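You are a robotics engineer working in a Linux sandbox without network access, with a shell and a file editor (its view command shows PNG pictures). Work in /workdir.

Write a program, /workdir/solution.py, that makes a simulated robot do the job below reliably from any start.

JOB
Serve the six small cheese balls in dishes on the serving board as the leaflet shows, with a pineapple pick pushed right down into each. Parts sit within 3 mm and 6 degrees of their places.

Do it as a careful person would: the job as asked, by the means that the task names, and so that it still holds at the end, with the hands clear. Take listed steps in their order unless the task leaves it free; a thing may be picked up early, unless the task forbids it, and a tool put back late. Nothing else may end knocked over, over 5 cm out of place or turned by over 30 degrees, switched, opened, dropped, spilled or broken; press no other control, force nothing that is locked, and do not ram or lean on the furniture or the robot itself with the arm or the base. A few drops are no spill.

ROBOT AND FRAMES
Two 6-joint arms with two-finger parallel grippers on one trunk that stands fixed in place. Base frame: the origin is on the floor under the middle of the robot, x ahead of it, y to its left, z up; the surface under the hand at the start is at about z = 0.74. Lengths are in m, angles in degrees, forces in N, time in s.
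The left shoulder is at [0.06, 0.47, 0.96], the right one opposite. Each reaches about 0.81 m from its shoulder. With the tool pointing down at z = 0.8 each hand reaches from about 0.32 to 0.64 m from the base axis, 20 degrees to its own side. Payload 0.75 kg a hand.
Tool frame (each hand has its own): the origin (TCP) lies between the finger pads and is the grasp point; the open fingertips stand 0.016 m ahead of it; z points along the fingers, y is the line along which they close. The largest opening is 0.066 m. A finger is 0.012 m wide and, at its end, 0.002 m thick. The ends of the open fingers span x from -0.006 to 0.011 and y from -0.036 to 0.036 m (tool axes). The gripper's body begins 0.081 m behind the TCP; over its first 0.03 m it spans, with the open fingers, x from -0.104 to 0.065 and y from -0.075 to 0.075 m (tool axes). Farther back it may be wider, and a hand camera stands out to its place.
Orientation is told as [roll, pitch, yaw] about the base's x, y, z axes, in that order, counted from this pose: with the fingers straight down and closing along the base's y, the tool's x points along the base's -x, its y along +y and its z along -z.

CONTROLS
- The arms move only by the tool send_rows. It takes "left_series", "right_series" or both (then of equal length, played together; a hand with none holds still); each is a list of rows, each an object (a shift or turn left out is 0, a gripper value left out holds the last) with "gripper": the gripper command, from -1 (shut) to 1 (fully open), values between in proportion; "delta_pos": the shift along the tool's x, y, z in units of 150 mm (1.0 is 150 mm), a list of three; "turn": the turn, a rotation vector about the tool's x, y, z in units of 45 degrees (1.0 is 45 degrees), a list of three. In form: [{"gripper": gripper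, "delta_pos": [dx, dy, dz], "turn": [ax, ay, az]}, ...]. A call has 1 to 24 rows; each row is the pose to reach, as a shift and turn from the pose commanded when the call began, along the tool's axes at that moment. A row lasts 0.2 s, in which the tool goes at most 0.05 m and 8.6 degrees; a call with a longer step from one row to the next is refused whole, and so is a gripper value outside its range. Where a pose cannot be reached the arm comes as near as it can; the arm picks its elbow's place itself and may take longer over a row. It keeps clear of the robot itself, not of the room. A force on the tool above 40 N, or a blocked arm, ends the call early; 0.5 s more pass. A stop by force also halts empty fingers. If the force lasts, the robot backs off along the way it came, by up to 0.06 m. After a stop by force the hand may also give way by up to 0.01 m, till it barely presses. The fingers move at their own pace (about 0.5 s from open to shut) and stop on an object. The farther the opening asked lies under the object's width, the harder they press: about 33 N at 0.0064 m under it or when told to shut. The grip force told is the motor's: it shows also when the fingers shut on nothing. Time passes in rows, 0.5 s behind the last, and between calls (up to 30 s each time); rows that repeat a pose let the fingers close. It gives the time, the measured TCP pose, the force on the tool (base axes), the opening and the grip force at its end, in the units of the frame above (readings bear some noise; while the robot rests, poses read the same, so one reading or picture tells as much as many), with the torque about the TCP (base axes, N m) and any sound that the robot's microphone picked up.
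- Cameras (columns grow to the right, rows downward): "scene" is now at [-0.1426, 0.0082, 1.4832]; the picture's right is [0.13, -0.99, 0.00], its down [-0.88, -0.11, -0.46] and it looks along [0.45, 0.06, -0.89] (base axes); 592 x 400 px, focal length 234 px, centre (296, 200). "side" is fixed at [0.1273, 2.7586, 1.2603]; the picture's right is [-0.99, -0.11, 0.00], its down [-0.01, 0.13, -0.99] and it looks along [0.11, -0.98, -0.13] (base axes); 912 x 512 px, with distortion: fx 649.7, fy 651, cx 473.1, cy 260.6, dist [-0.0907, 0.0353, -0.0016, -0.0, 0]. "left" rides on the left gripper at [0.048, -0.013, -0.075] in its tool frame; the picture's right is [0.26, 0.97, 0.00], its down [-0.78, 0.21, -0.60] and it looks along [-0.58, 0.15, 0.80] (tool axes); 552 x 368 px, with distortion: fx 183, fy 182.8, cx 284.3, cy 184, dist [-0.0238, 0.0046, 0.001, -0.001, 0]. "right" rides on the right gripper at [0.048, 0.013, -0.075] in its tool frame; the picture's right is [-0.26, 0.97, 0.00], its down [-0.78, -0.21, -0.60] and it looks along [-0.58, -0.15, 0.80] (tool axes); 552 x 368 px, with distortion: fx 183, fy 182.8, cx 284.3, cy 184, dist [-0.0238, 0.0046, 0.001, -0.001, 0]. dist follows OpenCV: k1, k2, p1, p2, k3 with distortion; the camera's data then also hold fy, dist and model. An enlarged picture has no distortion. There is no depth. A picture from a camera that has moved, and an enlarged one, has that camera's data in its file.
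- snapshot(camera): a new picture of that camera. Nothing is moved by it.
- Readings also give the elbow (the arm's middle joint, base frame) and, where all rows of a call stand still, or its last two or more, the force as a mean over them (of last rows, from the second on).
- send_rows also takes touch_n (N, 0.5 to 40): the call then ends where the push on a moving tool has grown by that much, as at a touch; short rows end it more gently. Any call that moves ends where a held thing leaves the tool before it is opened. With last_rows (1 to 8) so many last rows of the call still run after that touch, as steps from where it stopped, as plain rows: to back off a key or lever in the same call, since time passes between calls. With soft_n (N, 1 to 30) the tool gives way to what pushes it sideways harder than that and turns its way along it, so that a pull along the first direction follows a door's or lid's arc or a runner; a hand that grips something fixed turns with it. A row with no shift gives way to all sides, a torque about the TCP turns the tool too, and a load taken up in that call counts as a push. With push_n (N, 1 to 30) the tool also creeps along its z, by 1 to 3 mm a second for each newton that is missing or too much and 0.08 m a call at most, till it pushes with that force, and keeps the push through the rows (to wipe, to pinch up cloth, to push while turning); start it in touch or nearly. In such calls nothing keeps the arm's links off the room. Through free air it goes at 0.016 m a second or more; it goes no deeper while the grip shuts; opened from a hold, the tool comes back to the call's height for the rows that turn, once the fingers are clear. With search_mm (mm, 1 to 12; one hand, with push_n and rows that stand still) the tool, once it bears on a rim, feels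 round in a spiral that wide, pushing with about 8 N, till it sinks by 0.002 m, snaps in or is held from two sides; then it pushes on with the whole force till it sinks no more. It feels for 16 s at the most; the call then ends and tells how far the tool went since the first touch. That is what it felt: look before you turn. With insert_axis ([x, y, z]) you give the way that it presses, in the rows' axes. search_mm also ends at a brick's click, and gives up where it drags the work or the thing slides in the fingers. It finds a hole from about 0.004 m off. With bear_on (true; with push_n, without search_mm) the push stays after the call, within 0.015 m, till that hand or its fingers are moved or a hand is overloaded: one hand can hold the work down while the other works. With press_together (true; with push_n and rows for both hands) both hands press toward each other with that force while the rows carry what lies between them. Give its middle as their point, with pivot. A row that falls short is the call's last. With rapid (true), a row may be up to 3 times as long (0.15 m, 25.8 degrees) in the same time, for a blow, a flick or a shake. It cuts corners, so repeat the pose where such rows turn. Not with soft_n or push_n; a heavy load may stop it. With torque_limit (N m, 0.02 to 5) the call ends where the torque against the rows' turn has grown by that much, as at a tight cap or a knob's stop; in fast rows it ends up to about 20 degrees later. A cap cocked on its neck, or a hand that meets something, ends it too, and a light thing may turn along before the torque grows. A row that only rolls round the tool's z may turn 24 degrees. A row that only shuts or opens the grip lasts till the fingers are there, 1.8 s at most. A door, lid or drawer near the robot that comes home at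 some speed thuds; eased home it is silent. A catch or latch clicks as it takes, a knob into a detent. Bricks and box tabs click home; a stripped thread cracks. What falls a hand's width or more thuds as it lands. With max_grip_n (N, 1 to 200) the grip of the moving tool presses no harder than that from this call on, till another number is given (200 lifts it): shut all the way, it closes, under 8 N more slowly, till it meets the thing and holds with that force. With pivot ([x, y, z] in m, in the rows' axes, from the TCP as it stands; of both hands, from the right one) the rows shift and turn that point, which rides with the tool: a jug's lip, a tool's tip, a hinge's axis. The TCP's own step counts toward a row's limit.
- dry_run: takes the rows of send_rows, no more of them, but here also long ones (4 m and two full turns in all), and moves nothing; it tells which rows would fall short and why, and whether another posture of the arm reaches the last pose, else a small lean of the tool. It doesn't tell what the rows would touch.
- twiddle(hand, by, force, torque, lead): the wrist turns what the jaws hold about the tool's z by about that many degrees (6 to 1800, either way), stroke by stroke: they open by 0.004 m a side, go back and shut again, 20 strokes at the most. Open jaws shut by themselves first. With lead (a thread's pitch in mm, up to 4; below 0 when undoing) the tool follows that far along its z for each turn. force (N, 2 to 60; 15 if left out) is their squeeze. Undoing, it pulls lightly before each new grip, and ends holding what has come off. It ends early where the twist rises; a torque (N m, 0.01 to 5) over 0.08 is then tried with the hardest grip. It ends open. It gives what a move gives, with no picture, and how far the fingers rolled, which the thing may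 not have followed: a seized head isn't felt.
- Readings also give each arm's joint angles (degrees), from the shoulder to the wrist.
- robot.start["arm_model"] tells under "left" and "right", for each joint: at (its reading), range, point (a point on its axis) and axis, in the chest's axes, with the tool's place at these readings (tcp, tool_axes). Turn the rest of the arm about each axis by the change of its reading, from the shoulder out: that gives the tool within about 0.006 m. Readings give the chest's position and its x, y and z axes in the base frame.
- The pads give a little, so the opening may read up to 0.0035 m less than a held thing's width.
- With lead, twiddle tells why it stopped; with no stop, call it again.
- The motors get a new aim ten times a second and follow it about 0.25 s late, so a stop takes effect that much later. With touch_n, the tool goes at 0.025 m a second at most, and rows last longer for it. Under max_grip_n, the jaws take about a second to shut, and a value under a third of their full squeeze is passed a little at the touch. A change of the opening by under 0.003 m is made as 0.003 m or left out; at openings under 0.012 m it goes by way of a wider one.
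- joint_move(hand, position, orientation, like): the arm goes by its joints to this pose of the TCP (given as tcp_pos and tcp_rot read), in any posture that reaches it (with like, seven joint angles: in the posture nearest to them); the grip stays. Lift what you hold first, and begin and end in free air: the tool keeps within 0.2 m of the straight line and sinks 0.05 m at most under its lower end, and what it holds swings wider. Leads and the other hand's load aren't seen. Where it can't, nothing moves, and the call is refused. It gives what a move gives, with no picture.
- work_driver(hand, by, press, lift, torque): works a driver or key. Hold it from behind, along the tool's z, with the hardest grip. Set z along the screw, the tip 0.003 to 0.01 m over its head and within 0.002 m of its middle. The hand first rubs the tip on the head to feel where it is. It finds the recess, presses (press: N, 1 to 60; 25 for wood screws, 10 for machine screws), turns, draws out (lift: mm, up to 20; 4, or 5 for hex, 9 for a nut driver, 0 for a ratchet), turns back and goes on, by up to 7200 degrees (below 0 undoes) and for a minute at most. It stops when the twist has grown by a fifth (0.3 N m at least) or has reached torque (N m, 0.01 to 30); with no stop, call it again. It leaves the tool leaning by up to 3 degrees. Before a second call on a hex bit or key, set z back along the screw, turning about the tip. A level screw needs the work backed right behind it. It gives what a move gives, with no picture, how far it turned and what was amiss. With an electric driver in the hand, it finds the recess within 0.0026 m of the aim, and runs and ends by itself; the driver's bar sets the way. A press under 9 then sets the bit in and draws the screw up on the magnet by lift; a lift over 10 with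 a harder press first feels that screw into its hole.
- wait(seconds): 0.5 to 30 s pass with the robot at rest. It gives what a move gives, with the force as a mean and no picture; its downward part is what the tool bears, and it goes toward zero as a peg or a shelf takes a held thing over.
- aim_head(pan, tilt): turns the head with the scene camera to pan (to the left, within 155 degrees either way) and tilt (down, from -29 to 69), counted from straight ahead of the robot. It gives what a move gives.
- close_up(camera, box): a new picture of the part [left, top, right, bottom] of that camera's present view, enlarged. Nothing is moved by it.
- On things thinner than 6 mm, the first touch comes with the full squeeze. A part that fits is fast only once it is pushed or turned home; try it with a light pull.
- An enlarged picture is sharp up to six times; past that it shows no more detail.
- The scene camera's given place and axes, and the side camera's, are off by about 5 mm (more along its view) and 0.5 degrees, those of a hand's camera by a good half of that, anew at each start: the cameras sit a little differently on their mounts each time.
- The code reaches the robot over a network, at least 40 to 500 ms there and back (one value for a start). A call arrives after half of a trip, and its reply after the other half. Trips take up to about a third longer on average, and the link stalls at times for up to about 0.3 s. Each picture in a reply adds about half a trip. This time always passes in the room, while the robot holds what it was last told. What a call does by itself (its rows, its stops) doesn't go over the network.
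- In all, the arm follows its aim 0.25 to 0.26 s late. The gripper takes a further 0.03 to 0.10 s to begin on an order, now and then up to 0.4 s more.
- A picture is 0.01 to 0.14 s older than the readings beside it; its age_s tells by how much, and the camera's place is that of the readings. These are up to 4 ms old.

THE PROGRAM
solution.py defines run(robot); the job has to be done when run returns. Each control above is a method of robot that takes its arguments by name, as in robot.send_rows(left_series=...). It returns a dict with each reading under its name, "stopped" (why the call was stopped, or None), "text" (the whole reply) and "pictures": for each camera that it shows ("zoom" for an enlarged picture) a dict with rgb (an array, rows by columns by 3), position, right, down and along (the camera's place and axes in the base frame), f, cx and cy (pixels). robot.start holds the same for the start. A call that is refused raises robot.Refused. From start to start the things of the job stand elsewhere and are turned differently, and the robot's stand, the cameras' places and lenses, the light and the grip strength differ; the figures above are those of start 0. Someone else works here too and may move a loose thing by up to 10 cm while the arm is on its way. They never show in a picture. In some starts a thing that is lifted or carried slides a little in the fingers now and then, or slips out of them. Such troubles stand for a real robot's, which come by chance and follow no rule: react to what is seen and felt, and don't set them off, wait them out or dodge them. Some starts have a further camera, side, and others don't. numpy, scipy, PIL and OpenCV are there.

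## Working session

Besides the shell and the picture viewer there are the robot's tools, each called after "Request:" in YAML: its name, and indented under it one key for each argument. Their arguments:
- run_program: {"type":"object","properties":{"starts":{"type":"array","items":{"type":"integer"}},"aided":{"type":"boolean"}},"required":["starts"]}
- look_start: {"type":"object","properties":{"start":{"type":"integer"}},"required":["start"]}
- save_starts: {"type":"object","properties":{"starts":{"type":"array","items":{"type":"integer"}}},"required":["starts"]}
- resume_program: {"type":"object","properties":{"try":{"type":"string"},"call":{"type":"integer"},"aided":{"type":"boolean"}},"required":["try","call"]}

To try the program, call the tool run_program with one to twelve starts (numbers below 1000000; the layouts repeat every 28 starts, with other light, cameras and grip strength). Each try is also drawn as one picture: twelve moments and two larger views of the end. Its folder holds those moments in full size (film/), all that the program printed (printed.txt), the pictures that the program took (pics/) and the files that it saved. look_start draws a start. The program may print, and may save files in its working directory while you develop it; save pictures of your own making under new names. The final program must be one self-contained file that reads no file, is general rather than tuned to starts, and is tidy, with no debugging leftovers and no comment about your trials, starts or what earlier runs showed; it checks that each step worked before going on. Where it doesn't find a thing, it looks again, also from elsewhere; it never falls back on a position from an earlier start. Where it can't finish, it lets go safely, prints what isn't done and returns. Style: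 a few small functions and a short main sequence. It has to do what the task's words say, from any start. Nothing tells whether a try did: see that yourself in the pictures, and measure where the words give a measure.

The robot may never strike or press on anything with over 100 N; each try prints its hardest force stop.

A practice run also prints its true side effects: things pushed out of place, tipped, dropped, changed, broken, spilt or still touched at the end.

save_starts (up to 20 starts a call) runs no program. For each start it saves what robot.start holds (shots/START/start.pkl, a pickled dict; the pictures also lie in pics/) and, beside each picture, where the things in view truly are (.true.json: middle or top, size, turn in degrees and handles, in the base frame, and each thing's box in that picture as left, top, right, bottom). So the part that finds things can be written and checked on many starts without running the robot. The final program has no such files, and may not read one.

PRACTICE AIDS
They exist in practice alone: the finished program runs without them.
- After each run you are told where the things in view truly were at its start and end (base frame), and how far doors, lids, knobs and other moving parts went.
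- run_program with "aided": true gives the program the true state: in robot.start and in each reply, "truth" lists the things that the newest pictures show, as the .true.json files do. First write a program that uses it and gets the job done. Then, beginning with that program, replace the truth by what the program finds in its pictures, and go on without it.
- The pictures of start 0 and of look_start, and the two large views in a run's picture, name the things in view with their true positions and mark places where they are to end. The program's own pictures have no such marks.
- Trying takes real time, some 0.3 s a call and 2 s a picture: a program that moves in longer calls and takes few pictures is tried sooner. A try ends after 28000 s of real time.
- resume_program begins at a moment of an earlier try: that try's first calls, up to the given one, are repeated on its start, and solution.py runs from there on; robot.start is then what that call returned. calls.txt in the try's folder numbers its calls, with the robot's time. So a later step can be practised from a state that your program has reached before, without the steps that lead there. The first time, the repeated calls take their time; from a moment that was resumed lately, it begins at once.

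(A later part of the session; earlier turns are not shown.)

Request:
run_program:
  starts: [393,395,398,400,402,405,407,409,412,414,417,419]

```text
start 393: the program ran to its end; ended at 1703 s after 885 calls; force stops 0; side effects: none; picture: runs/032_start393/film.png
truly, at the start (base frame, m): serving board middle [0.43, 0.02, 0.749], turned -90.0 degrees; tasting dish middle [0.293, 0.33, 0.749], turned 49.0 degrees; pecan cheese ball middle [0.328, -0.196, 0.762], turned -99.0 degrees; tasting dish middle [0.281, 0.08, 0.749], turned -31.0 degrees; chive cheese ball middle [0.399, -0.207, 0.762], turned -99.0 degrees; tasting dish middle [0.44, 0.309, 0.749], turned -9.0 degrees; paprika cheese ball middle [0.317, -0.263, 0.762], turned -99.0 degrees; tasting dish middle [0.415, 0.226, 0.749], turned -15.0 degrees; paprika cheese ball middle [0.307, -0.33, 0.762], turned -99.0 degrees; tasting dish middle [0.565, 0.276, 0.749], turned -79.0 degrees; pecan cheese ball middle [0.378, -0.341, 0.762], turned -99.0 degrees; tasting dish middle [0.577, 0.118, 0.749], turned -41.0 degrees; chive cheese ball middle [0.388, -0.274, 0.762], turned -99.0 degrees; pineapple pick middle [0.557, -0.166, 0.775], turned -82.0 degrees; pineapple pick middle [0.564, -0.211, 0.775], turned -82.0 degrees; pineapple pick middle [0.57, -0.255, 0.775], turned -82.0 degrees
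truly, at the end (base frame, m): serving board middle [0.43, 0.02, 0.749], turned -90.0 degrees; tasting dish middle [0.391, 0.049, 0.76], turned 87.0 degrees; pecan cheese ball middle [0.393, 0.129, 0.775], turned -39.0 degrees; tasting dish middle [0.467, 0.129, 0.76], turned 20.0 degrees; chive cheese ball middle [0.468, -0.027, 0.775], turned -50.0 degrees; tasting dish middle [0.392, -0.028, 0.76], turned -89.0 degrees; paprika cheese ball middle [0.467, 0.127, 0.775], turned -131.0 degrees; tasting dish middle [0.468, 0.05, 0.76], turned 5.0 degrees; paprika cheese ball middle [0.392, -0.029, 0.775], turned -139.0 degrees; tasting dish middle [0.393, 0.129, 0.76], turned -132.0 degrees; pecan cheese ball middle [0.468, 0.051, 0.775], turned -17.0 degrees; tasting dish middle [0.468, -0.028, 0.76], turned -61.0 degrees; chive cheese ball middle [0.391, 0.049, 0.775], turned -120.0 degrees; pineapple pick middle [0.468, 0.051, 0.805], turned 1.0 degrees; pineapple pick middle [0.391, 0.049, 0.805], turned 0.0 degrees; pineapple pick middle [0.392, -0.029, 0.805], turned 0.0 degrees
All six are served.

start 395: the program ran to its end; ended at 1802 s after 988 calls; force stops 1, the hardest at 40 N; side effects: none; picture: runs/032_start395/film.png
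truly, at the start (base frame, m): serving board middle [0.425, 0.085, 0.749], turned 24.0 degrees; tasting dish middle [0.356, 0.396, 0.749], turned -94.0 degrees; pecan cheese ball middle [0.298, -0.199, 0.762], turned -95.0 degrees; tasting dish middle [0.305, 0.31, 0.749], turned -47.0 degrees; chive cheese ball middle [0.37, -0.205, 0.762], turned -95.0 degrees; tasting dish middle [0.469, 0.355, 0.749], turned 6.0 degrees; paprika cheese ball middle [0.293, -0.267, 0.762], turned -95.0 degrees; tasting dish middle [0.436, 0.269, 0.749], turned -93.0 degrees; paprika cheese ball middle [0.287, -0.335, 0.762], turned -95.0 degrees; tasting dish middle [0.471, 0.454, 0.749], turned -145.0 degrees; pecan cheese ball middle [0.359, -0.341, 0.762], turned -95.0 degrees; tasting dish middle [0.652, 0.252, 0.749], turned 78.0 degrees; chive cheese ball middle [0.364, -0.273, 0.762], turned -95.0 degrees; pineapple pick middle [0.564, -0.202, 0.775], turned -95.0 degrees; pineapple pick middle [0.56, -0.247, 0.775], turned -95.0 degrees; pineapple pick middle [0.556, -0.292, 0.775], turned -95.0 degrees
truly, at the end (base frame, m): serving board middle [0.425, 0.085, 0.749], turned 24.0 degrees; tasting dish middle [0.342, 0.006, 0.76], turned -80.0 degrees; pecan cheese ball middle [0.382, 0.107, 0.775], turned -127.0 degrees; tasting dish middle [0.485, 0.07, 0.76], turned -1.0 degrees; chive cheese ball middle [0.453, 0.139, 0.775], turned -29.0 degrees; tasting dish middle [0.381, 0.108, 0.76], turned -81.0 degrees; paprika cheese ball middle [0.484, 0.071, 0.775], turned -131.0 degrees; tasting dish middle [0.453, 0.138, 0.76], turned -150.0 degrees; paprika cheese ball middle [0.311, 0.076, 0.775], turned -113.0 degrees; tasting dish middle [0.413, 0.038, 0.76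], turned -161.0 degrees; pecan cheese ball middle [0.342, 0.006, 0.775], turned -18.0 degrees; tasting dish middle [0.312, 0.075, 0.76], turned 2.0 degrees; chive cheese ball middle [0.412, 0.038, 0.775], turned -18.0 degrees; pineapple pick middle [0.342, 0.006, 0.805], turned -69.0 degrees; pineapple pick middle [0.412, 0.038, 0.805], turned -156.0 degrees; pineapple pick middle [0.382, 0.107, 0.805], turned -66.0 degrees
Trouble: the pick misses the hole
Trouble: the pick misses the hole
Trouble: stopped in row 6 (right hand): the force on the tool passed its limit at 40 N (the readings are from after the stop); the commanded pose is now the measured one
Trouble: the pick misses the hole
Trouble: the pick misses the hole
All six are served.

start 398: the program ran to its end; ended at 2618 s after 1466 calls; force stops 0; side effects: none; picture: runs/032_start398/film.png
truly, at the start (base frame, m): serving board middle [0.419, 0.028, 0.749], turned 152.0 degrees; tasting dish middle [0.297, 0.417, 0.749], turned -88.0 degrees; pecan cheese ball middle [0.335, -0.169, 0.762], turned -87.0 degrees; tasting dish middle [0.305, 0.322, 0.749], turned 162.0 degrees; chive cheese ball middle [0.406, -0.165, 0.762], turned -87.0 degrees; tasting dish middle [0.45, 0.406, 0.749], turned 33.0 degrees; paprika cheese ball middle [0.339, -0.237, 0.762], turned -87.0 degrees; tasting dish middle [0.386, 0.235, 0.749], turned 84.0 degrees; paprika cheese ball middle [0.342, -0.305, 0.762], turned -87.0 degrees; tasting dish middle [0.579, 0.362, 0.749], turned 45.0 degrees; pecan cheese ball middle [0.414, -0.3, 0.762], turned -87.0 degrees; tasting dish middle [0.496, 0.255, 0.749], turned 40.0 degrees; chive cheese ball middle [0.41, -0.232, 0.762], turned -87.0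 degrees; pineapple pick middle [0.513, -0.195, 0.775], turned -72.0 degrees; pineapple pick middle [0.527, -0.238, 0.775], turned -72.0 degrees; pineapple pick middle [0.541, -0.28, 0.775], turned -72.0 degrees
truly, at the end (base frame, m): serving board middle [0.418, 0.027, 0.749], turned 152.0 degrees; tasting dish middle [0.357, 0.015, 0.76], turned -66.0 degrees; pecan cheese ball middle [0.424, -0.022, 0.775], turned -32.0 degrees; tasting dish middle [0.46, 0.046, 0.76], turned -154.0 degrees; chive cheese ball middle [0.462, 0.046, 0.775], turned -33.0 degrees; tasting dish middle [0.393, 0.082, 0.76], turned 33.0 degrees; paprika cheese ball middle [0.394, 0.082, 0.775], turned -14.0 degrees; tasting dish middle [0.424, -0.022, 0.76], turned 117.0 degrees; paprika cheese ball middle [0.494, -0.058, 0.775], turned -26.0 degrees; tasting dish middle [0.494, -0.059, 0.76], turned -25.0 degrees; pecan cheese ball middle [0.529, 0.009, 0.775], turned 39.0 degrees; tasting dish middle [0.529, 0.008, 0.76], turned 56.0 degrees; chive cheese ball middle [0.356, 0.014, 0.775], turned -12.0 degrees; pineapple pick middle [0.529, 0.009, 0.805], turned -28.0 degrees; pineapple pick middle [0.462, 0.046, 0.805], turned -27.0 degrees; pineapple pick middle [0.356, 0.014, 0.805], turned -28.0 degrees
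Trouble: a part does not show on its seat
Trouble: the hand does not get there
All six are served.

start 400: the program ran to its end; ended at 1964 s after 1080 calls; force stops 0; side effects: none; picture: runs/032_start400/film.png
truly, at the start (base frame, m): serving board middle [0.502, 0.052, 0.749], turned -34.0 degrees; tasting dish middle [0.421, 0.411, 0.749], turned 61.0 degrees; pecan cheese ball middle [0.453, -0.199, 0.762], turned -116.0 degrees; tasting dish middle [0.41, 0.289, 0.749], turned 132.0 degrees; chive cheese ball middle [0.517, -0.231, 0.762], turned -116.0 degrees; tasting dish middle [0.529, 0.419, 0.749], turned -157.0 degrees; paprika cheese ball middle [0.422, -0.26, 0.762], turned -116.0 degrees; tasting dish middle [0.515, 0.304, 0.749], turned -92.0 degrees; paprika cheese ball middle [0.392, -0.321, 0.762], turned -116.0 degrees; tasting dish middle [0.746, 0.291, 0.749], turned -159.0 degrees; pecan cheese ball middle [0.457, -0.353, 0.762], turned -116.0 degrees; tasting dish middle [0.628, 0.322, 0.749], turned 58.0 degrees; chive cheese ball middle [0.487, -0.292, 0.762], turned -116.0 degrees; pineapple pick middle [0.651, -0.156, 0.775], turned -101.0 degrees; pineapple pick middle [0.643, -0.2, 0.775], turned -101.0 degrees; pineapple pick middle [0.634, -0.245, 0.775], turned -101.0 degrees
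truly, at the end (base frame, m): serving board middle [0.502, 0.052, 0.749], turned -34.0 degrees; tasting dish middle [0.434, 0.145, 0.76], turned 63.0 degrees; pecan cheese ball middle [0.497, 0.101, 0.775], turned -121.0 degrees; tasting dish middle [0.391, 0.082, 0.76], turned 79.0 degrees; chive cheese ball middle [0.563, 0.056, 0.775], turned -110.0 degrees; tasting dish middle [0.499, 0.1, 0.76], turned 151.0 degrees; paprika cheese ball middle [0.519, -0.007, 0.775], turned 17.0 degrees; tasting dish middle [0.564, 0.056, 0.76], turned -137.0 degrees; paprika cheese ball middle [0.433, 0.145, 0.775], turned -162.0 degrees; tasting dish middle [0.456, 0.037, 0.76], turned 137.0 degrees; pecan cheese ball middle [0.39, 0.081, 0.775], turned -120.0 degrees; tasting dish middle [0.52, -0.007, 0.76], turned 10.0 degrees; chive cheese ball middle [0.455, 0.037, 0.775], turned -47.0 degrees; pineapple pick middle [0.39, 0.081, 0.805], turned -33.0 degrees; pineapple pick middle [0.455, 0.037, 0.805], turned -33.0 degrees; pineapple pick middle [0.519, -0.007, 0.805], turned -33.0 degrees
Trouble: a part does not show on its seat
Trouble: a part does not show on its seat
Trouble: a part does not show on its seat
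All six are served.

start 402: the program ran to its end; ended at 1497 s after 716 calls; force stops 0; side effects: none; picture: runs/032_start402/film.png
truly, at the start (base frame, m): serving board middle [0.426, 0.021, 0.749], turned 17.0 degrees; tasting dish middle [0.275, 0.377, 0.749], turned -90.0 degrees; pecan cheese ball middle [0.281, -0.196, 0.762], turned -75.0 degrees; tasting dish middle [0.284, 0.265, 0.749], turned -79.0 degrees; chive cheese ball middle [0.35, -0.178, 0.762], turned -75.0 degrees; tasting dish middle [0.402, 0.378, 0.749], turned -116.0 degrees; paprika cheese ball middle [0.299, -0.262, 0.762], turned -75.0 degrees; tasting dish middle [0.444, 0.227, 0.749], turned -48.0 degrees; paprika cheese ball middle [0.317, -0.328, 0.762], turned -75.0 degrees; tasting dish middle [0.574, 0.443, 0.749], turned -140.0 degrees; pecan cheese ball middle [0.386, -0.309, 0.762], turned -75.0 degrees; tasting dish middle [0.565, 0.22, 0.749], turned -60.0 degrees; chive cheese ball middle [0.368, -0.243, 0.762], turned -75.0 degrees; pineapple pick middle [0.5, -0.17, 0.775], turned -81.0 degrees; pineapple pick middle [0.507, -0.215, 0.775], turned -81.0 degrees; pineapple pick middle [0.514, -0.259, 0.775], turned -81.0 degrees
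truly, at the end (base frame, m): serving board middle [0.426, 0.021, 0.749], turned 16.0 degrees; tasting dish middle [0.409, -0.023, 0.76], turned -54.0 degrees; pecan cheese ball middle [0.332, -0.045, 0.775], turned -116.0 degrees; tasting dish middle [0.461, 0.071, 0.76], turned -23.0 degrees; chive cheese ball middle [0.408, -0.023, 0.775], turned -29.0 degrees; tasting dish middle [0.386, 0.05, 0.76], turned 150.0 degrees; paprika cheese ball middle [0.31, 0.027, 0.775], turned -97.0 degrees; tasting dish middle [0.481, -0.001, 0.76], turned -92.0 degrees; paprika cheese ball middle [0.481, -0.001, 0.775], turned -120.0 degrees; tasting dish middle [0.332, -0.046, 0.76], turned -162.0 degrees; pecan cheese ball middle [0.386, 0.05, 0.775], turned 2.0 degrees; tasting dish middle [0.312, 0.027, 0.76], turned -144.0 degrees; chive cheese ball middle [0.461, 0.071, 0.775], turned -99.0 degrees; pineapple pick middle [0.481, -0.001, 0.805], turned -74.0 degrees; pineapple pick middle [0.386, 0.05, 0.805], turned -73.0 degrees; pineapple pick middle [0.31, 0.027, 0.805], turned 17.0 degrees
Trouble: the fingers missed the dish
All six are served.

start 405: the program ran to its end; ended at 1645 s after 848 calls; force stops 0; side effects: none; picture: runs/032_start405/film.png
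truly, at the start (base frame, m): serving board middle [0.528, 0.038, 0.749], turned -26.0 degrees; tasting dish middle [0.501, 0.329, 0.749], turned 118.0 degrees; pecan cheese ball middle [0.453, -0.197, 0.762], turned -118.0 degrees; tasting dish middle [0.401, 0.274, 0.749], turned -90.0 degrees; chive cheese ball middle [0.517, -0.23, 0.762], turned -118.0 degrees; tasting dish middle [0.553, 0.425, 0.749], turned -89.0 degrees; paprika cheese ball middle [0.421, -0.257, 0.762], turned -118.0 degrees; tasting dish middle [0.584, 0.237, 0.749], turned -177.0 degrees; paprika cheese ball middle [0.389, -0.317, 0.762], turned -118.0 degrees; tasting dish middle [0.608, 0.323, 0.749], turned -92.0 degrees; pecan cheese ball middle [0.453, -0.35, 0.762], turned -118.0 degrees; tasting dish middle [0.719, 0.323, 0.749], turned 9.0 degrees; chive cheese ball middle [0.485, -0.29, 0.762], turned -118.0 degrees; pineapple pick middle [0.635, -0.188, 0.775], turned -89.0 degrees; pineapple pick middle [0.636, -0.233, 0.775], turned -89.0 degrees; pineapple pick middle [0.636, -0.278, 0.775], turned -89.0 degrees
truly, at the end (base frame, m): serving board middle [0.528, 0.038, 0.749], turned -26.0 degrees; tasting dish middle [0.448, 0.119, 0.76], turned 61.0 degrees; pecan cheese ball middle [0.518, 0.084, 0.775], turned -105.0 degrees; tasting dish middle [0.484, 0.017, 0.76], turned -65.0 degrees; chive cheese ball middle [0.586, 0.052, 0.775], turned -105.0 degrees; tasting dish middle [0.517, 0.085, 0.76], turned -106.0 degrees; paprika cheese ball middle [0.447, 0.119, 0.775], turned -144.0 degrees; tasting dish middle [0.586, 0.051, 0.76], turned 147.0 degrees; paprika cheese ball middle [0.553, -0.018, 0.775], turned -145.0 degrees; tasting dish middle [0.414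, 0.05, 0.76], turned -129.0 degrees; pecan cheese ball middle [0.413, 0.051, 0.775], turned -114.0 degrees; tasting dish middle [0.554, -0.017, 0.76], turned -28.0 degrees; chive cheese ball middle [0.483, 0.017, 0.775], turned -53.0 degrees; pineapple pick middle [0.413, 0.051, 0.805], turned -26.0 degrees; pineapple pick middle [0.483, 0.017, 0.805], turned -26.0 degrees; pineapple pick middle [0.553, -0.018, 0.805], turned -26.0 degrees
All six are served.

start 407: the program ran to its end; ended at 1312 s after 695 calls; force stops 0; side effects: none; picture: runs/032_start407/film.png
truly, at the start (base frame, m): serving board middle [0.412, 0.035, 0.749], turned -9.0 degrees; tasting dish middle [0.352, 0.4, 0.749], turned -87.0 degrees; pecan cheese ball middle [0.283, -0.243, 0.762], turned -86.0 degrees; tasting dish middle [0.299, 0.287, 0.749], turned -12.0 degrees; chive cheese ball middle [0.355, -0.237, 0.762], turned -86.0 degrees; tasting dish middle [0.469, 0.391, 0.749], turned -52.0 degrees; paprika cheese ball middle [0.288, -0.31, 0.762], turned -86.0 degrees; tasting dish middle [0.433, 0.259, 0.749], turned 149.0 degrees; paprika cheese ball middle [0.293, -0.378, 0.762], turned -86.0 degrees; tasting dish middle [0.592, 0.337, 0.749], turned 133.0 degrees; pecan cheese ball middle [0.365, -0.373, 0.762], turned -86.0 degrees; tasting dish middle [0.644, 0.212, 0.749], turned 87.0 degrees; chive cheese ball middle [0.36, -0.305, 0.762], turned -86.0 degrees; pineapple pick middle [0.518, -0.14, 0.775], turned -90.0 degrees; pineapple pick middle [0.518, -0.185, 0.775], turned -90.0 degrees; pineapple pick middle [0.518, -0.23, 0.775], turned -90.0 degrees
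truly, at the end (base frame, m): serving board middle [0.411, 0.035, 0.749], turned -9.0 degrees; tasting dish middle [0.453, -0.01, 0.76], turned -65.0 degrees; pecan cheese ball middle [0.387, 0.077, 0.775], turned -109.0 degrees; tasting dish middle [0.376, 0.002, 0.76], turned 19.0 degrees; chive cheese ball middle [0.465, 0.065, 0.775], turned -125.0 degrees; tasting dish middle [0.465, 0.065, 0.76], turned -51.0 degrees; paprika cheese ball middle [0.31, 0.088, 0.775], turned -103.0 degrees; tasting dish middle [0.299, 0.015, 0.76], turned 141.0 degrees; paprika cheese ball middle [0.453, -0.01, 0.775], turned -125.0 degrees; tasting dish middle [0.311, 0.089, 0.76], turned 75.0 degrees; pecan cheese ball middle [0.299, 0.015, 0.775], turned 36.0 degrees; tasting dish middle [0.386, 0.077, 0.76], turned 39.0 degrees; chive cheese ball middle [0.376, 0.002, 0.775], turned -4.0 degrees; pineapple pick middle [0.376, 0.002, 0.805], turned -8.0 degrees; pineapple pick middle [0.465, 0.065, 0.805], turned -9.0 degrees; pineapple pick middle [0.453, -0.01, 0.805], turned -9.0 degrees
All six are served.

start 409: the program ran to its end; ended at 1762 s after 884 calls; force stops 0; side effects: none; picture: runs/032_start409/film.png
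truly, at the start (base frame, m): serving board middle [0.415, 0.048, 0.749], turned -126.0 degrees; tasting dish middle [0.291, 0.355, 0.749], turned -1.0 degrees; pecan cheese ball middle [0.291, -0.267, 0.762], turned -69.0 degrees; tasting dish middle [0.319, 0.272, 0.749], turned -87.0 degrees; chive cheese ball middle [0.358, -0.241, 0.762], turned -69.0 degrees; tasting dish middle [0.418, 0.432, 0.749], turned 42.0 degrees; paprika cheese ball middle [0.315, -0.331, 0.762], turned -69.0 degrees; tasting dish middle [0.419, 0.324, 0.749], turned 28.0 degrees; paprika cheese ball middle [0.34, -0.394, 0.762], turned -69.0 degrees; tasting dish middle [0.508, 0.437, 0.749], turned 168.0 degrees; pecan cheese ball middle [0.407, -0.368, 0.762], turned -69.0 degrees; tasting dish middle [0.516, 0.303, 0.749], turned -29.0 degrees; chive cheese ball middle [0.383, -0.305, 0.762], turned -69.0 degrees; pineapple pick middle [0.55, -0.167, 0.775], turned -92.0 degrees; pineapple pick middle [0.548, -0.212, 0.775], turned -92.0 degrees; pineapple pick middle [0.546, -0.257, 0.775], turned -92.0 degrees
truly, at the end (base frame, m): serving board middle [0.415, 0.048, 0.749], turned -126.0 degrees; tasting dish middle [0.463, 0.05, 0.76], turned 32.0 degrees; pecan cheese ball middle [0.462, 0.05, 0.775], turned -115.0 degrees; tasting dish middle [0.401, 0.096, 0.76], turned -43.0 degrees; chive cheese ball middle [0.402, 0.096, 0.775], turned 5.0 degrees; tasting dish middle [0.355, 0.032, 0.76], turned -53.0 degrees; paprika cheese ball middle [0.355, 0.032, 0.775], turned -96.0 degrees; tasting dish middle [0.509, 0.112, 0.76], turned -28.0 degrees; paprika cheese ball middle [0.509, 0.112, 0.775], turned 67.0 degrees; tasting dish middle [0.449, 0.159, 0.76],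 turned 162.0 degrees; pecan cheese ball middle [0.448, 0.158, 0.775], turned -69.0 degrees; tasting dish middle [0.416, -0.012, 0.76], turned -55.0 degrees; chive cheese ball middle [0.416, -0.013, 0.775], turned -98.0 degrees; pineapple pick middle [0.355, 0.032, 0.805], turned -37.0 degrees; pineapple pick middle [0.462, 0.05, 0.805], turned -36.0 degrees; pineapple pick middle [0.402, 0.096, 0.805], turned -36.0 degrees
Trouble: the pick misses the hole
Trouble: the pick misses the hole
All six are served.

start 412: the program ran to its end; ended at 1955 s after 927 calls; force stops 0; side effects: none; picture: runs/032_start412/film.png
truly, at the start (base frame, m): serving board middle [0.486, 0.053, 0.749], turned 133.0 degrees; tasting dish middle [0.366, 0.434, 0.749], turned 146.0 degrees; pecan cheese ball middle [0.367, -0.214, 0.762], turned -92.0 degrees; tasting dish middle [0.375, 0.338, 0.749], turned 171.0 degrees; chive cheese ball middle [0.439, -0.217, 0.762], turned -92.0 degrees; tasting dish middle [0.58, 0.393, 0.749], turned 163.0 degrees; paprika cheese ball middle [0.364, -0.282, 0.762], turned -92.0 degrees; tasting dish middle [0.5, 0.295, 0.749], turned -90.0 degrees; paprika cheese ball middle [0.361, -0.35, 0.762], turned -92.0 degrees; tasting dish middle [0.779, 0.367, 0.749], turned 112.0 degrees; pecan cheese ball middle [0.433, -0.353, 0.762], turned -92.0 degrees; tasting dish middle [0.598, 0.306, 0.749], turned 78.0 degrees; chive cheese ball middle [0.436, -0.285, 0.762], turned -92.0 degrees; pineapple pick middle [0.605, -0.219, 0.775], turned -109.0 degrees; pineapple pick middle [0.591, -0.262, 0.775], turned -109.0 degrees; pineapple pick middle [0.576, -0.304, 0.775], turned -109.0 degrees
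truly, at the end (base frame, m): serving board middle [0.486, 0.053, 0.749], turned 134.0 degrees; tasting dish middle [0.481, 0.114, 0.76], turned 70.0 degrees; pecan cheese ball middle [0.588, 0.0, 0.775], turned -37.0 degrees; tasting dish middle [0.534, 0.058, 0.76], turned 114.0 degrees; chive cheese ball middle [0.533, 0.059, 0.775], turned -104.0 degrees; tasting dish middle [0.532, -0.052, 0.76], turned 93.0 degrees; paprika cheese ball middle [0.481, 0.113, 0.775], turned -128.0 degrees; tasting dish middle [0.479, 0.004, 0.76], turned 135.0 degrees; paprika cheese ball middle [0.114, -0.136, 0.065], turned -166.0 degrees; tasting dish middle [0.427, 0.061, 0.76], turned 110.0 degrees; pecan cheese ball middle [0.48, 0.005, 0.775], turned -100.0 degrees; tasting dish middle [0.588, 0.0, 0.76], turned 30.0 degrees; chive cheese ball middle [0.426, 0.06, 0.775], turned -111.0 degrees; pineapple pick middle [0.605, -0.219, 0.775], turned -109.0 degrees; pineapple pick middle [0.591, -0.262, 0.775], turned -109.0 degrees; pineapple pick middle [0.576, -0.304, 0.775], turned -109.0 degrees
Trouble: stopped in row 7 (right hand): the held thing left the tool; the commanded pose is now the measured one
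Trouble: stopped in row 14 (left hand): the held thing left the tool; the commanded pose is now the measured one
Trouble: stopped in row 7 (right hand): the held thing left the tool; the commanded pose is now the measured one
Trouble: no paprika ball is found
Trouble: no paprika ball is found
Trouble: no paprika ball is found
Trouble: no paprika ball is found
Trouble: no paprika ball is found
Trouble: no paprika ball is found
Trouble: no paprika ball is found
Trouble: no paprika ball is found
Not done: paprika ball on 1 seats, and what follows.

start 414: the program ran to its end; ended at 1598 s after 895 calls; force stops 0; side effects: none; picture: runs/032_start414/film.png
truly, at the start (base frame, m): serving board middle [0.393, 0.074, 0.749], turned -169.0 degrees; tasting dish middle [0.245, 0.447, 0.749], turned 62.0 degrees; pecan cheese ball middle [0.251, -0.173, 0.762], turned -71.0 degrees; tasting dish middle [0.267, 0.253, 0.749], turned -105.0 degrees; chive cheese ball middle [0.319, -0.15, 0.762], turned -71.0 degrees; tasting dish middle [0.311, 0.354, 0.749], turned -118.0 degrees; paprika cheese ball middle [0.273, -0.237, 0.762], turned -71.0 degrees; tasting dish middle [0.348, 0.233, 0.749], turned -98.0 degrees; paprika cheese ball middle [0.295, -0.302, 0.762], turned -71.0 degrees; tasting dish middle [0.432, 0.505, 0.749], turned 43.0 degrees; pecan cheese ball middle [0.363, -0.279, 0.762], turned -71.0 degrees; tasting dish middle [0.413, 0.356, 0.749], turned 113.0 degrees; chive cheese ball middle [0.341, -0.214, 0.762], turned -71.0 degrees; pineapple pick middle [0.458, -0.165, 0.775], turned -83.0 degrees; pineapple pick middle [0.464, -0.21, 0.775], turned -83.0 degrees; pineapple pick middle [0.469, -0.254, 0.775], turned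 -83.0 degrees
truly, at the end (base frame, m): serving board middle [0.392, 0.075, 0.749], turned -169.0 degrees; tasting dish middle [0.428, 0.043, 0.76], turned 61.0 degrees; pecan cheese ball middle [0.428, 0.043, 0.775], turned 22.0 degrees; tasting dish middle [0.491, 0.132, 0.76], turned -64.0 degrees; chive cheese ball middle [0.414, 0.119, 0.775], turned -80.0 degrees; tasting dish middle [0.353, 0.03, 0.76], turned -107.0 degrees; paprika cheese ball middle [0.338, 0.105, 0.775], turned -102.0 degrees; tasting dish middle [0.413, 0.119, 0.76], turned -147.0 degrees; paprika cheese ball middle [0.505, 0.058, 0.775], turned -120.0 degrees; tasting dish middle [0.504, 0.058, 0.76], turned -47.0 degrees; pecan cheese ball middle [0.491, 0.132, 0.775], turned 25.0 degrees; tasting dish middle [0.337, 0.105, 0.76], turned 3.0 degrees; chive cheese ball middle [0.352, 0.03, 0.775], turned -3.0 degrees; pineapple pick middle [0.505, 0.058, 0.805], turned 11.0 degrees; pineapple pick middle [0.491, 0.132, 0.805], turned 10.0 degrees; pineapple pick middle [0.414, 0.119, 0.805], turned 10.0 degrees
All six are served.

start 417: the program ran to its end; ended at 2327 s after 1299 calls; force stops 0; side effects: none; picture: runs/032_start417/film.png
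truly, at the start (base frame, m): serving board middle [0.349, 0.011, 0.749], turned -97.0 degrees; tasting dish middle [0.277, 0.378, 0.749], turned -58.0 degrees; pecan cheese ball middle [0.326, -0.256, 0.762], turned -105.0 degrees; tasting dish middle [0.217, 0.235, 0.749], turned 141.0 degrees; chive cheese ball middle [0.395, -0.275, 0.762], turned -105.0 degrees; tasting dish middle [0.395, 0.399, 0.749], turned -48.0 degrees; paprika cheese ball middle [0.308, -0.322, 0.762], turned -105.0 degrees; tasting dish middle [0.316, 0.237, 0.749], turned 99.0 degrees; paprika cheese ball middle [0.29, -0.388, 0.762], turned -105.0 degrees; tasting dish middle [0.502, 0.333, 0.749], turned 23.0 degrees; pecan cheese ball middle [0.36, -0.406, 0.762], turned -105.0 degrees; tasting dish middle [0.49, 0.236, 0.749], turned -106.0 degrees; chive cheese ball middle [0.378, -0.341, 0.762], turned -105.0 degrees; pineapple pick middle [0.607, -0.158, 0.775], turned -113.0 degrees; pineapple pick middle [0.589, -0.199, 0.775], turned -113.0 degrees; pineapple pick middle [0.572, -0.241, 0.775], turned -113.0 degrees
truly, at the end (base frame, m): serving board middle [0.35, 0.012, 0.749], turned -97.0 degrees; tasting dish middle [0.308, -0.031, 0.76], turned -40.0 degrees; pecan cheese ball middle [0.327, 0.122, 0.775], turned -38.0 degrees; tasting dish middle [0.383, -0.041, 0.76], turned -49.0 degrees; chive cheese ball middle [0.316, 0.045, 0.775], turned 0.0 degrees; tasting dish middle [0.391, 0.036, 0.76], turned -133.0 degrees; paprika cheese ball middle [0.402, 0.115, 0.775], turned -130.0 degrees; tasting dish middle [0.316, 0.045, 0.76], turned 15.0 degrees; paprika cheese ball middle [0.307, -0.032, 0.775], turned -126.0 degrees; tasting dish middle [0.401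, 0.115, 0.76], turned -2.0 degrees; pecan cheese ball middle [0.391, 0.036, 0.775], turned -11.0 degrees; tasting dish middle [0.326, 0.123, 0.76], turned -75.0 degrees; chive cheese ball middle [0.382, -0.042, 0.775], turned -18.0 degrees; pineapple pick middle [0.316, 0.045, 0.805], turned -96.0 degrees; pineapple pick middle [0.307, -0.032, 0.805], turned -96.0 degrees; pineapple pick middle [0.391, 0.036, 0.805], turned -6.0 degrees
Trouble: the fingers missed the dish
Trouble: the pick is not where it was seen
All six are served.

start 419: the program ran to its end; ended at 1245 s after 665 calls; force stops 0; side effects: none; picture: runs/032_start419/film.png
truly, at the start (base frame, m): serving board middle [0.422, 0.023, 0.749], turned 2.0 degrees; tasting dish middle [0.295, 0.343, 0.749], turned 162.0 degrees; pecan cheese ball middle [0.289, -0.149, 0.762], turned -81.0 degrees; tasting dish middle [0.342, 0.187, 0.749], turned 87.0 degrees; chive cheese ball middle [0.36, -0.138, 0.762], turned -81.0 degrees; tasting dish middle [0.462, 0.355, 0.749], turned -112.0 degrees; paprika cheese ball middle [0.299, -0.216, 0.762], turned -81.0 degrees; tasting dish middle [0.466, 0.192, 0.749], turned 98.0 degrees; paprika cheese ball middle [0.309, -0.283, 0.762], turned -81.0 degrees; tasting dish middle [0.561, 0.391, 0.749], turned -114.0 degrees; pecan cheese ball middle [0.38, -0.273, 0.762], turned -81.0 degrees; tasting dish middle [0.546, 0.275, 0.749], turned -174.0 degrees; chive cheese ball middle [0.37, -0.205, 0.762], turned -81.0 degrees; pineapple pick middle [0.492, -0.12, 0.775], turned -98.0 degrees; pineapple pick middle [0.486, -0.164, 0.775], turned -98.0 degrees; pineapple pick middle [0.48, -0.209, 0.775], turned -98.0 degrees
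truly, at the end (base frame, m): serving board middle [0.422, 0.023, 0.749], turned 2.0 degrees; tasting dish middle [0.391, -0.015, 0.76], turned -165.0 degrees; pecan cheese ball middle [0.391, 0.061, 0.775], turned -119.0 degrees; tasting dish middle [0.468, 0.063, 0.76], turned 128.0 degrees; chive cheese ball middle [0.468, 0.064, 0.775], turned -39.0 degrees; tasting dish middle [0.389, 0.061, 0.76], turned 179.0 degrees; paprika cheese ball middle [0.313, 0.06, 0.775], turned -18.0 degrees; tasting dish middle [0.313, -0.016, 0.76], turned 56.0 degrees; paprika cheese ball middle [0.472, -0.012, 0.775], turned -118.0 degrees; tasting dish middle [0.313, 0.059, 0.76], turned 168.0 degrees; pecan cheese ball middle [0.314, -0.017, 0.775], turned -9.0 degrees; tasting dish middle [0.47, -0.012, 0.76], turned 157.0 degrees; chive cheese ball middle [0.393, -0.015, 0.775], turned -29.0 degrees; pineapple pick middle [0.393, -0.015, 0.805], turned -88.0 degrees; pineapple pick middle [0.313, 0.06, 0.805], turned -88.0 degrees; pineapple pick middle [0.391, 0.061, 0.805], turned 2.0 degrees
Trouble: the dish is not where it was seen
All six are served.
```

```bash
cd /workdir && ls runs/032_start412 runs/032_start412/film && cat runs/032_start412/printed.txt | head -30 && cat dev/brief.sh dev/ev.sh && cat dev/show.py
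```

```text
runs/032_start412:
calls.txt
film
film.png
pics
printed.txt
solution.py

runs/032_start412/film:
00_0s.png
01_64s.png
02_115s.png
03_185s.png
04_308s.png
05_478s.png
06_675s.png
07_879s.png
08_1081s.png
09_1332s.png
10_1640s.png
11_1955s.png
Trouble: stopped in row 7 (right hand): the held thing left the tool; the commanded pose is now the measured one
Trouble: stopped in row 14 (left hand): the held thing left the tool; the commanded pose is now the measured one
Trouble: stopped in row 7 (right hand): the held thing left the tool; the commanded pose is now the measured one
Trouble: no paprika ball is found
Trouble: no paprika ball is found
Trouble: no paprika ball is found
Trouble: no paprika ball is found
Trouble: no paprika ball is found
Trouble: no paprika ball is found
Trouble: no paprika ball is found
Trouble: no paprika ball is found
Not done: paprika ball on 1 seats, and what follows.
#!/bin/bash
# brief view of a run
grep -v -E '^   [0-9]+ (board|rim|coat|cherry|go|grip|fingers|leaflet)|learn|find_board|TEXT.*snap' runs/$1/out.txt | sed -E -e 's/STOPPED ([0-9]+).*/STOPPED \1/' -e 's/ [0-9]+s [0-9]+s\]/]/' -e 's/\.[0-9]? +/ /g' -e 's/misfit/m/' -e 's/choose //' -e 's/ \[[0-9, ]{16}\]//' | cut -c1-200 | awk '/\] m /{printf " %s\n",$0; next} /lean/{printf "%s",$0; next} {print "\n* "$0}' | grep -v '^$'
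#!/bin/bash
# events of a run between two calls
awk -v a=$2 -v b=$3 '{if(match($0,/^(\[| +|DROP )[0-9]+/)){s=substr($0,RSTART,RLENGTH); gsub(/[^0-9]/,"",s); n=s+0} if(n>=a&&n<=b)print}' runs/$1/out.txt | grep -E "${4:-survey|choose|DROP|Trouble|misfit|lying|ball_axes|grip 1.0}" | grep -v 'on purpose' | sed -E 's/ +/ /g; s/\.[0-9] / /g; s/\.[0-9]\]/]/g; s/\. / /g; s/\.\]/]/g; s/ [0-9]+s [0-9]+s\]/]/; s/ q \[.*//; s/choose //; s/Trouble: /! /; s/\[ /[/g; s/ \]/]/g' | cut -c1-130
"""show.py RUN cols scale call... : montage of the pictures of those calls (a-b: all pictures in the range)"""
import sys,glob,cv2,numpy as np
def table(run):
    C=[l.split() for l in open(f'/workdir/runs/{run}/calls.txt')]; P=sorted(glob.glob(f'/workdir/runs/{run}/pics/*_zoom.png'),key=lambda p:int(p.split('/')[-1].split('_')[0]))
    return dict(zip([int(c[0]) for c in C if c[3]=='close_up'],P))
if __name__=='__main__':
    T=table(sys.argv[1]); cols=int(sys.argv[2]); sc=float(sys.argv[3]); ns=[]
    for a in sys.argv[4:]:
        lo,hi=map(int,(a.split('-')*2)[:2]); ns+=[n for n in T if lo<=n<=hi]
    w,h=int(552*sc),int(372*sc); ims=[]
    for n in ns:
        im=cv2.resize(cv2.imread(T[n]),(w,h),interpolation=cv2.INTER_AREA); cv2.putText(im,str(n),(3,16),0,0.55,(0,255,255),1,cv2.LINE_AA); ims.append(im)
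    ims+=[np.zeros_like(ims[0])]*(-len(ims)%cols)
    cv2.imwrite('/workdir/pics/m.png',np.vstack([np.hstack(ims[i:i+cols]) for i in range(0,len(ims),cols)]))
```

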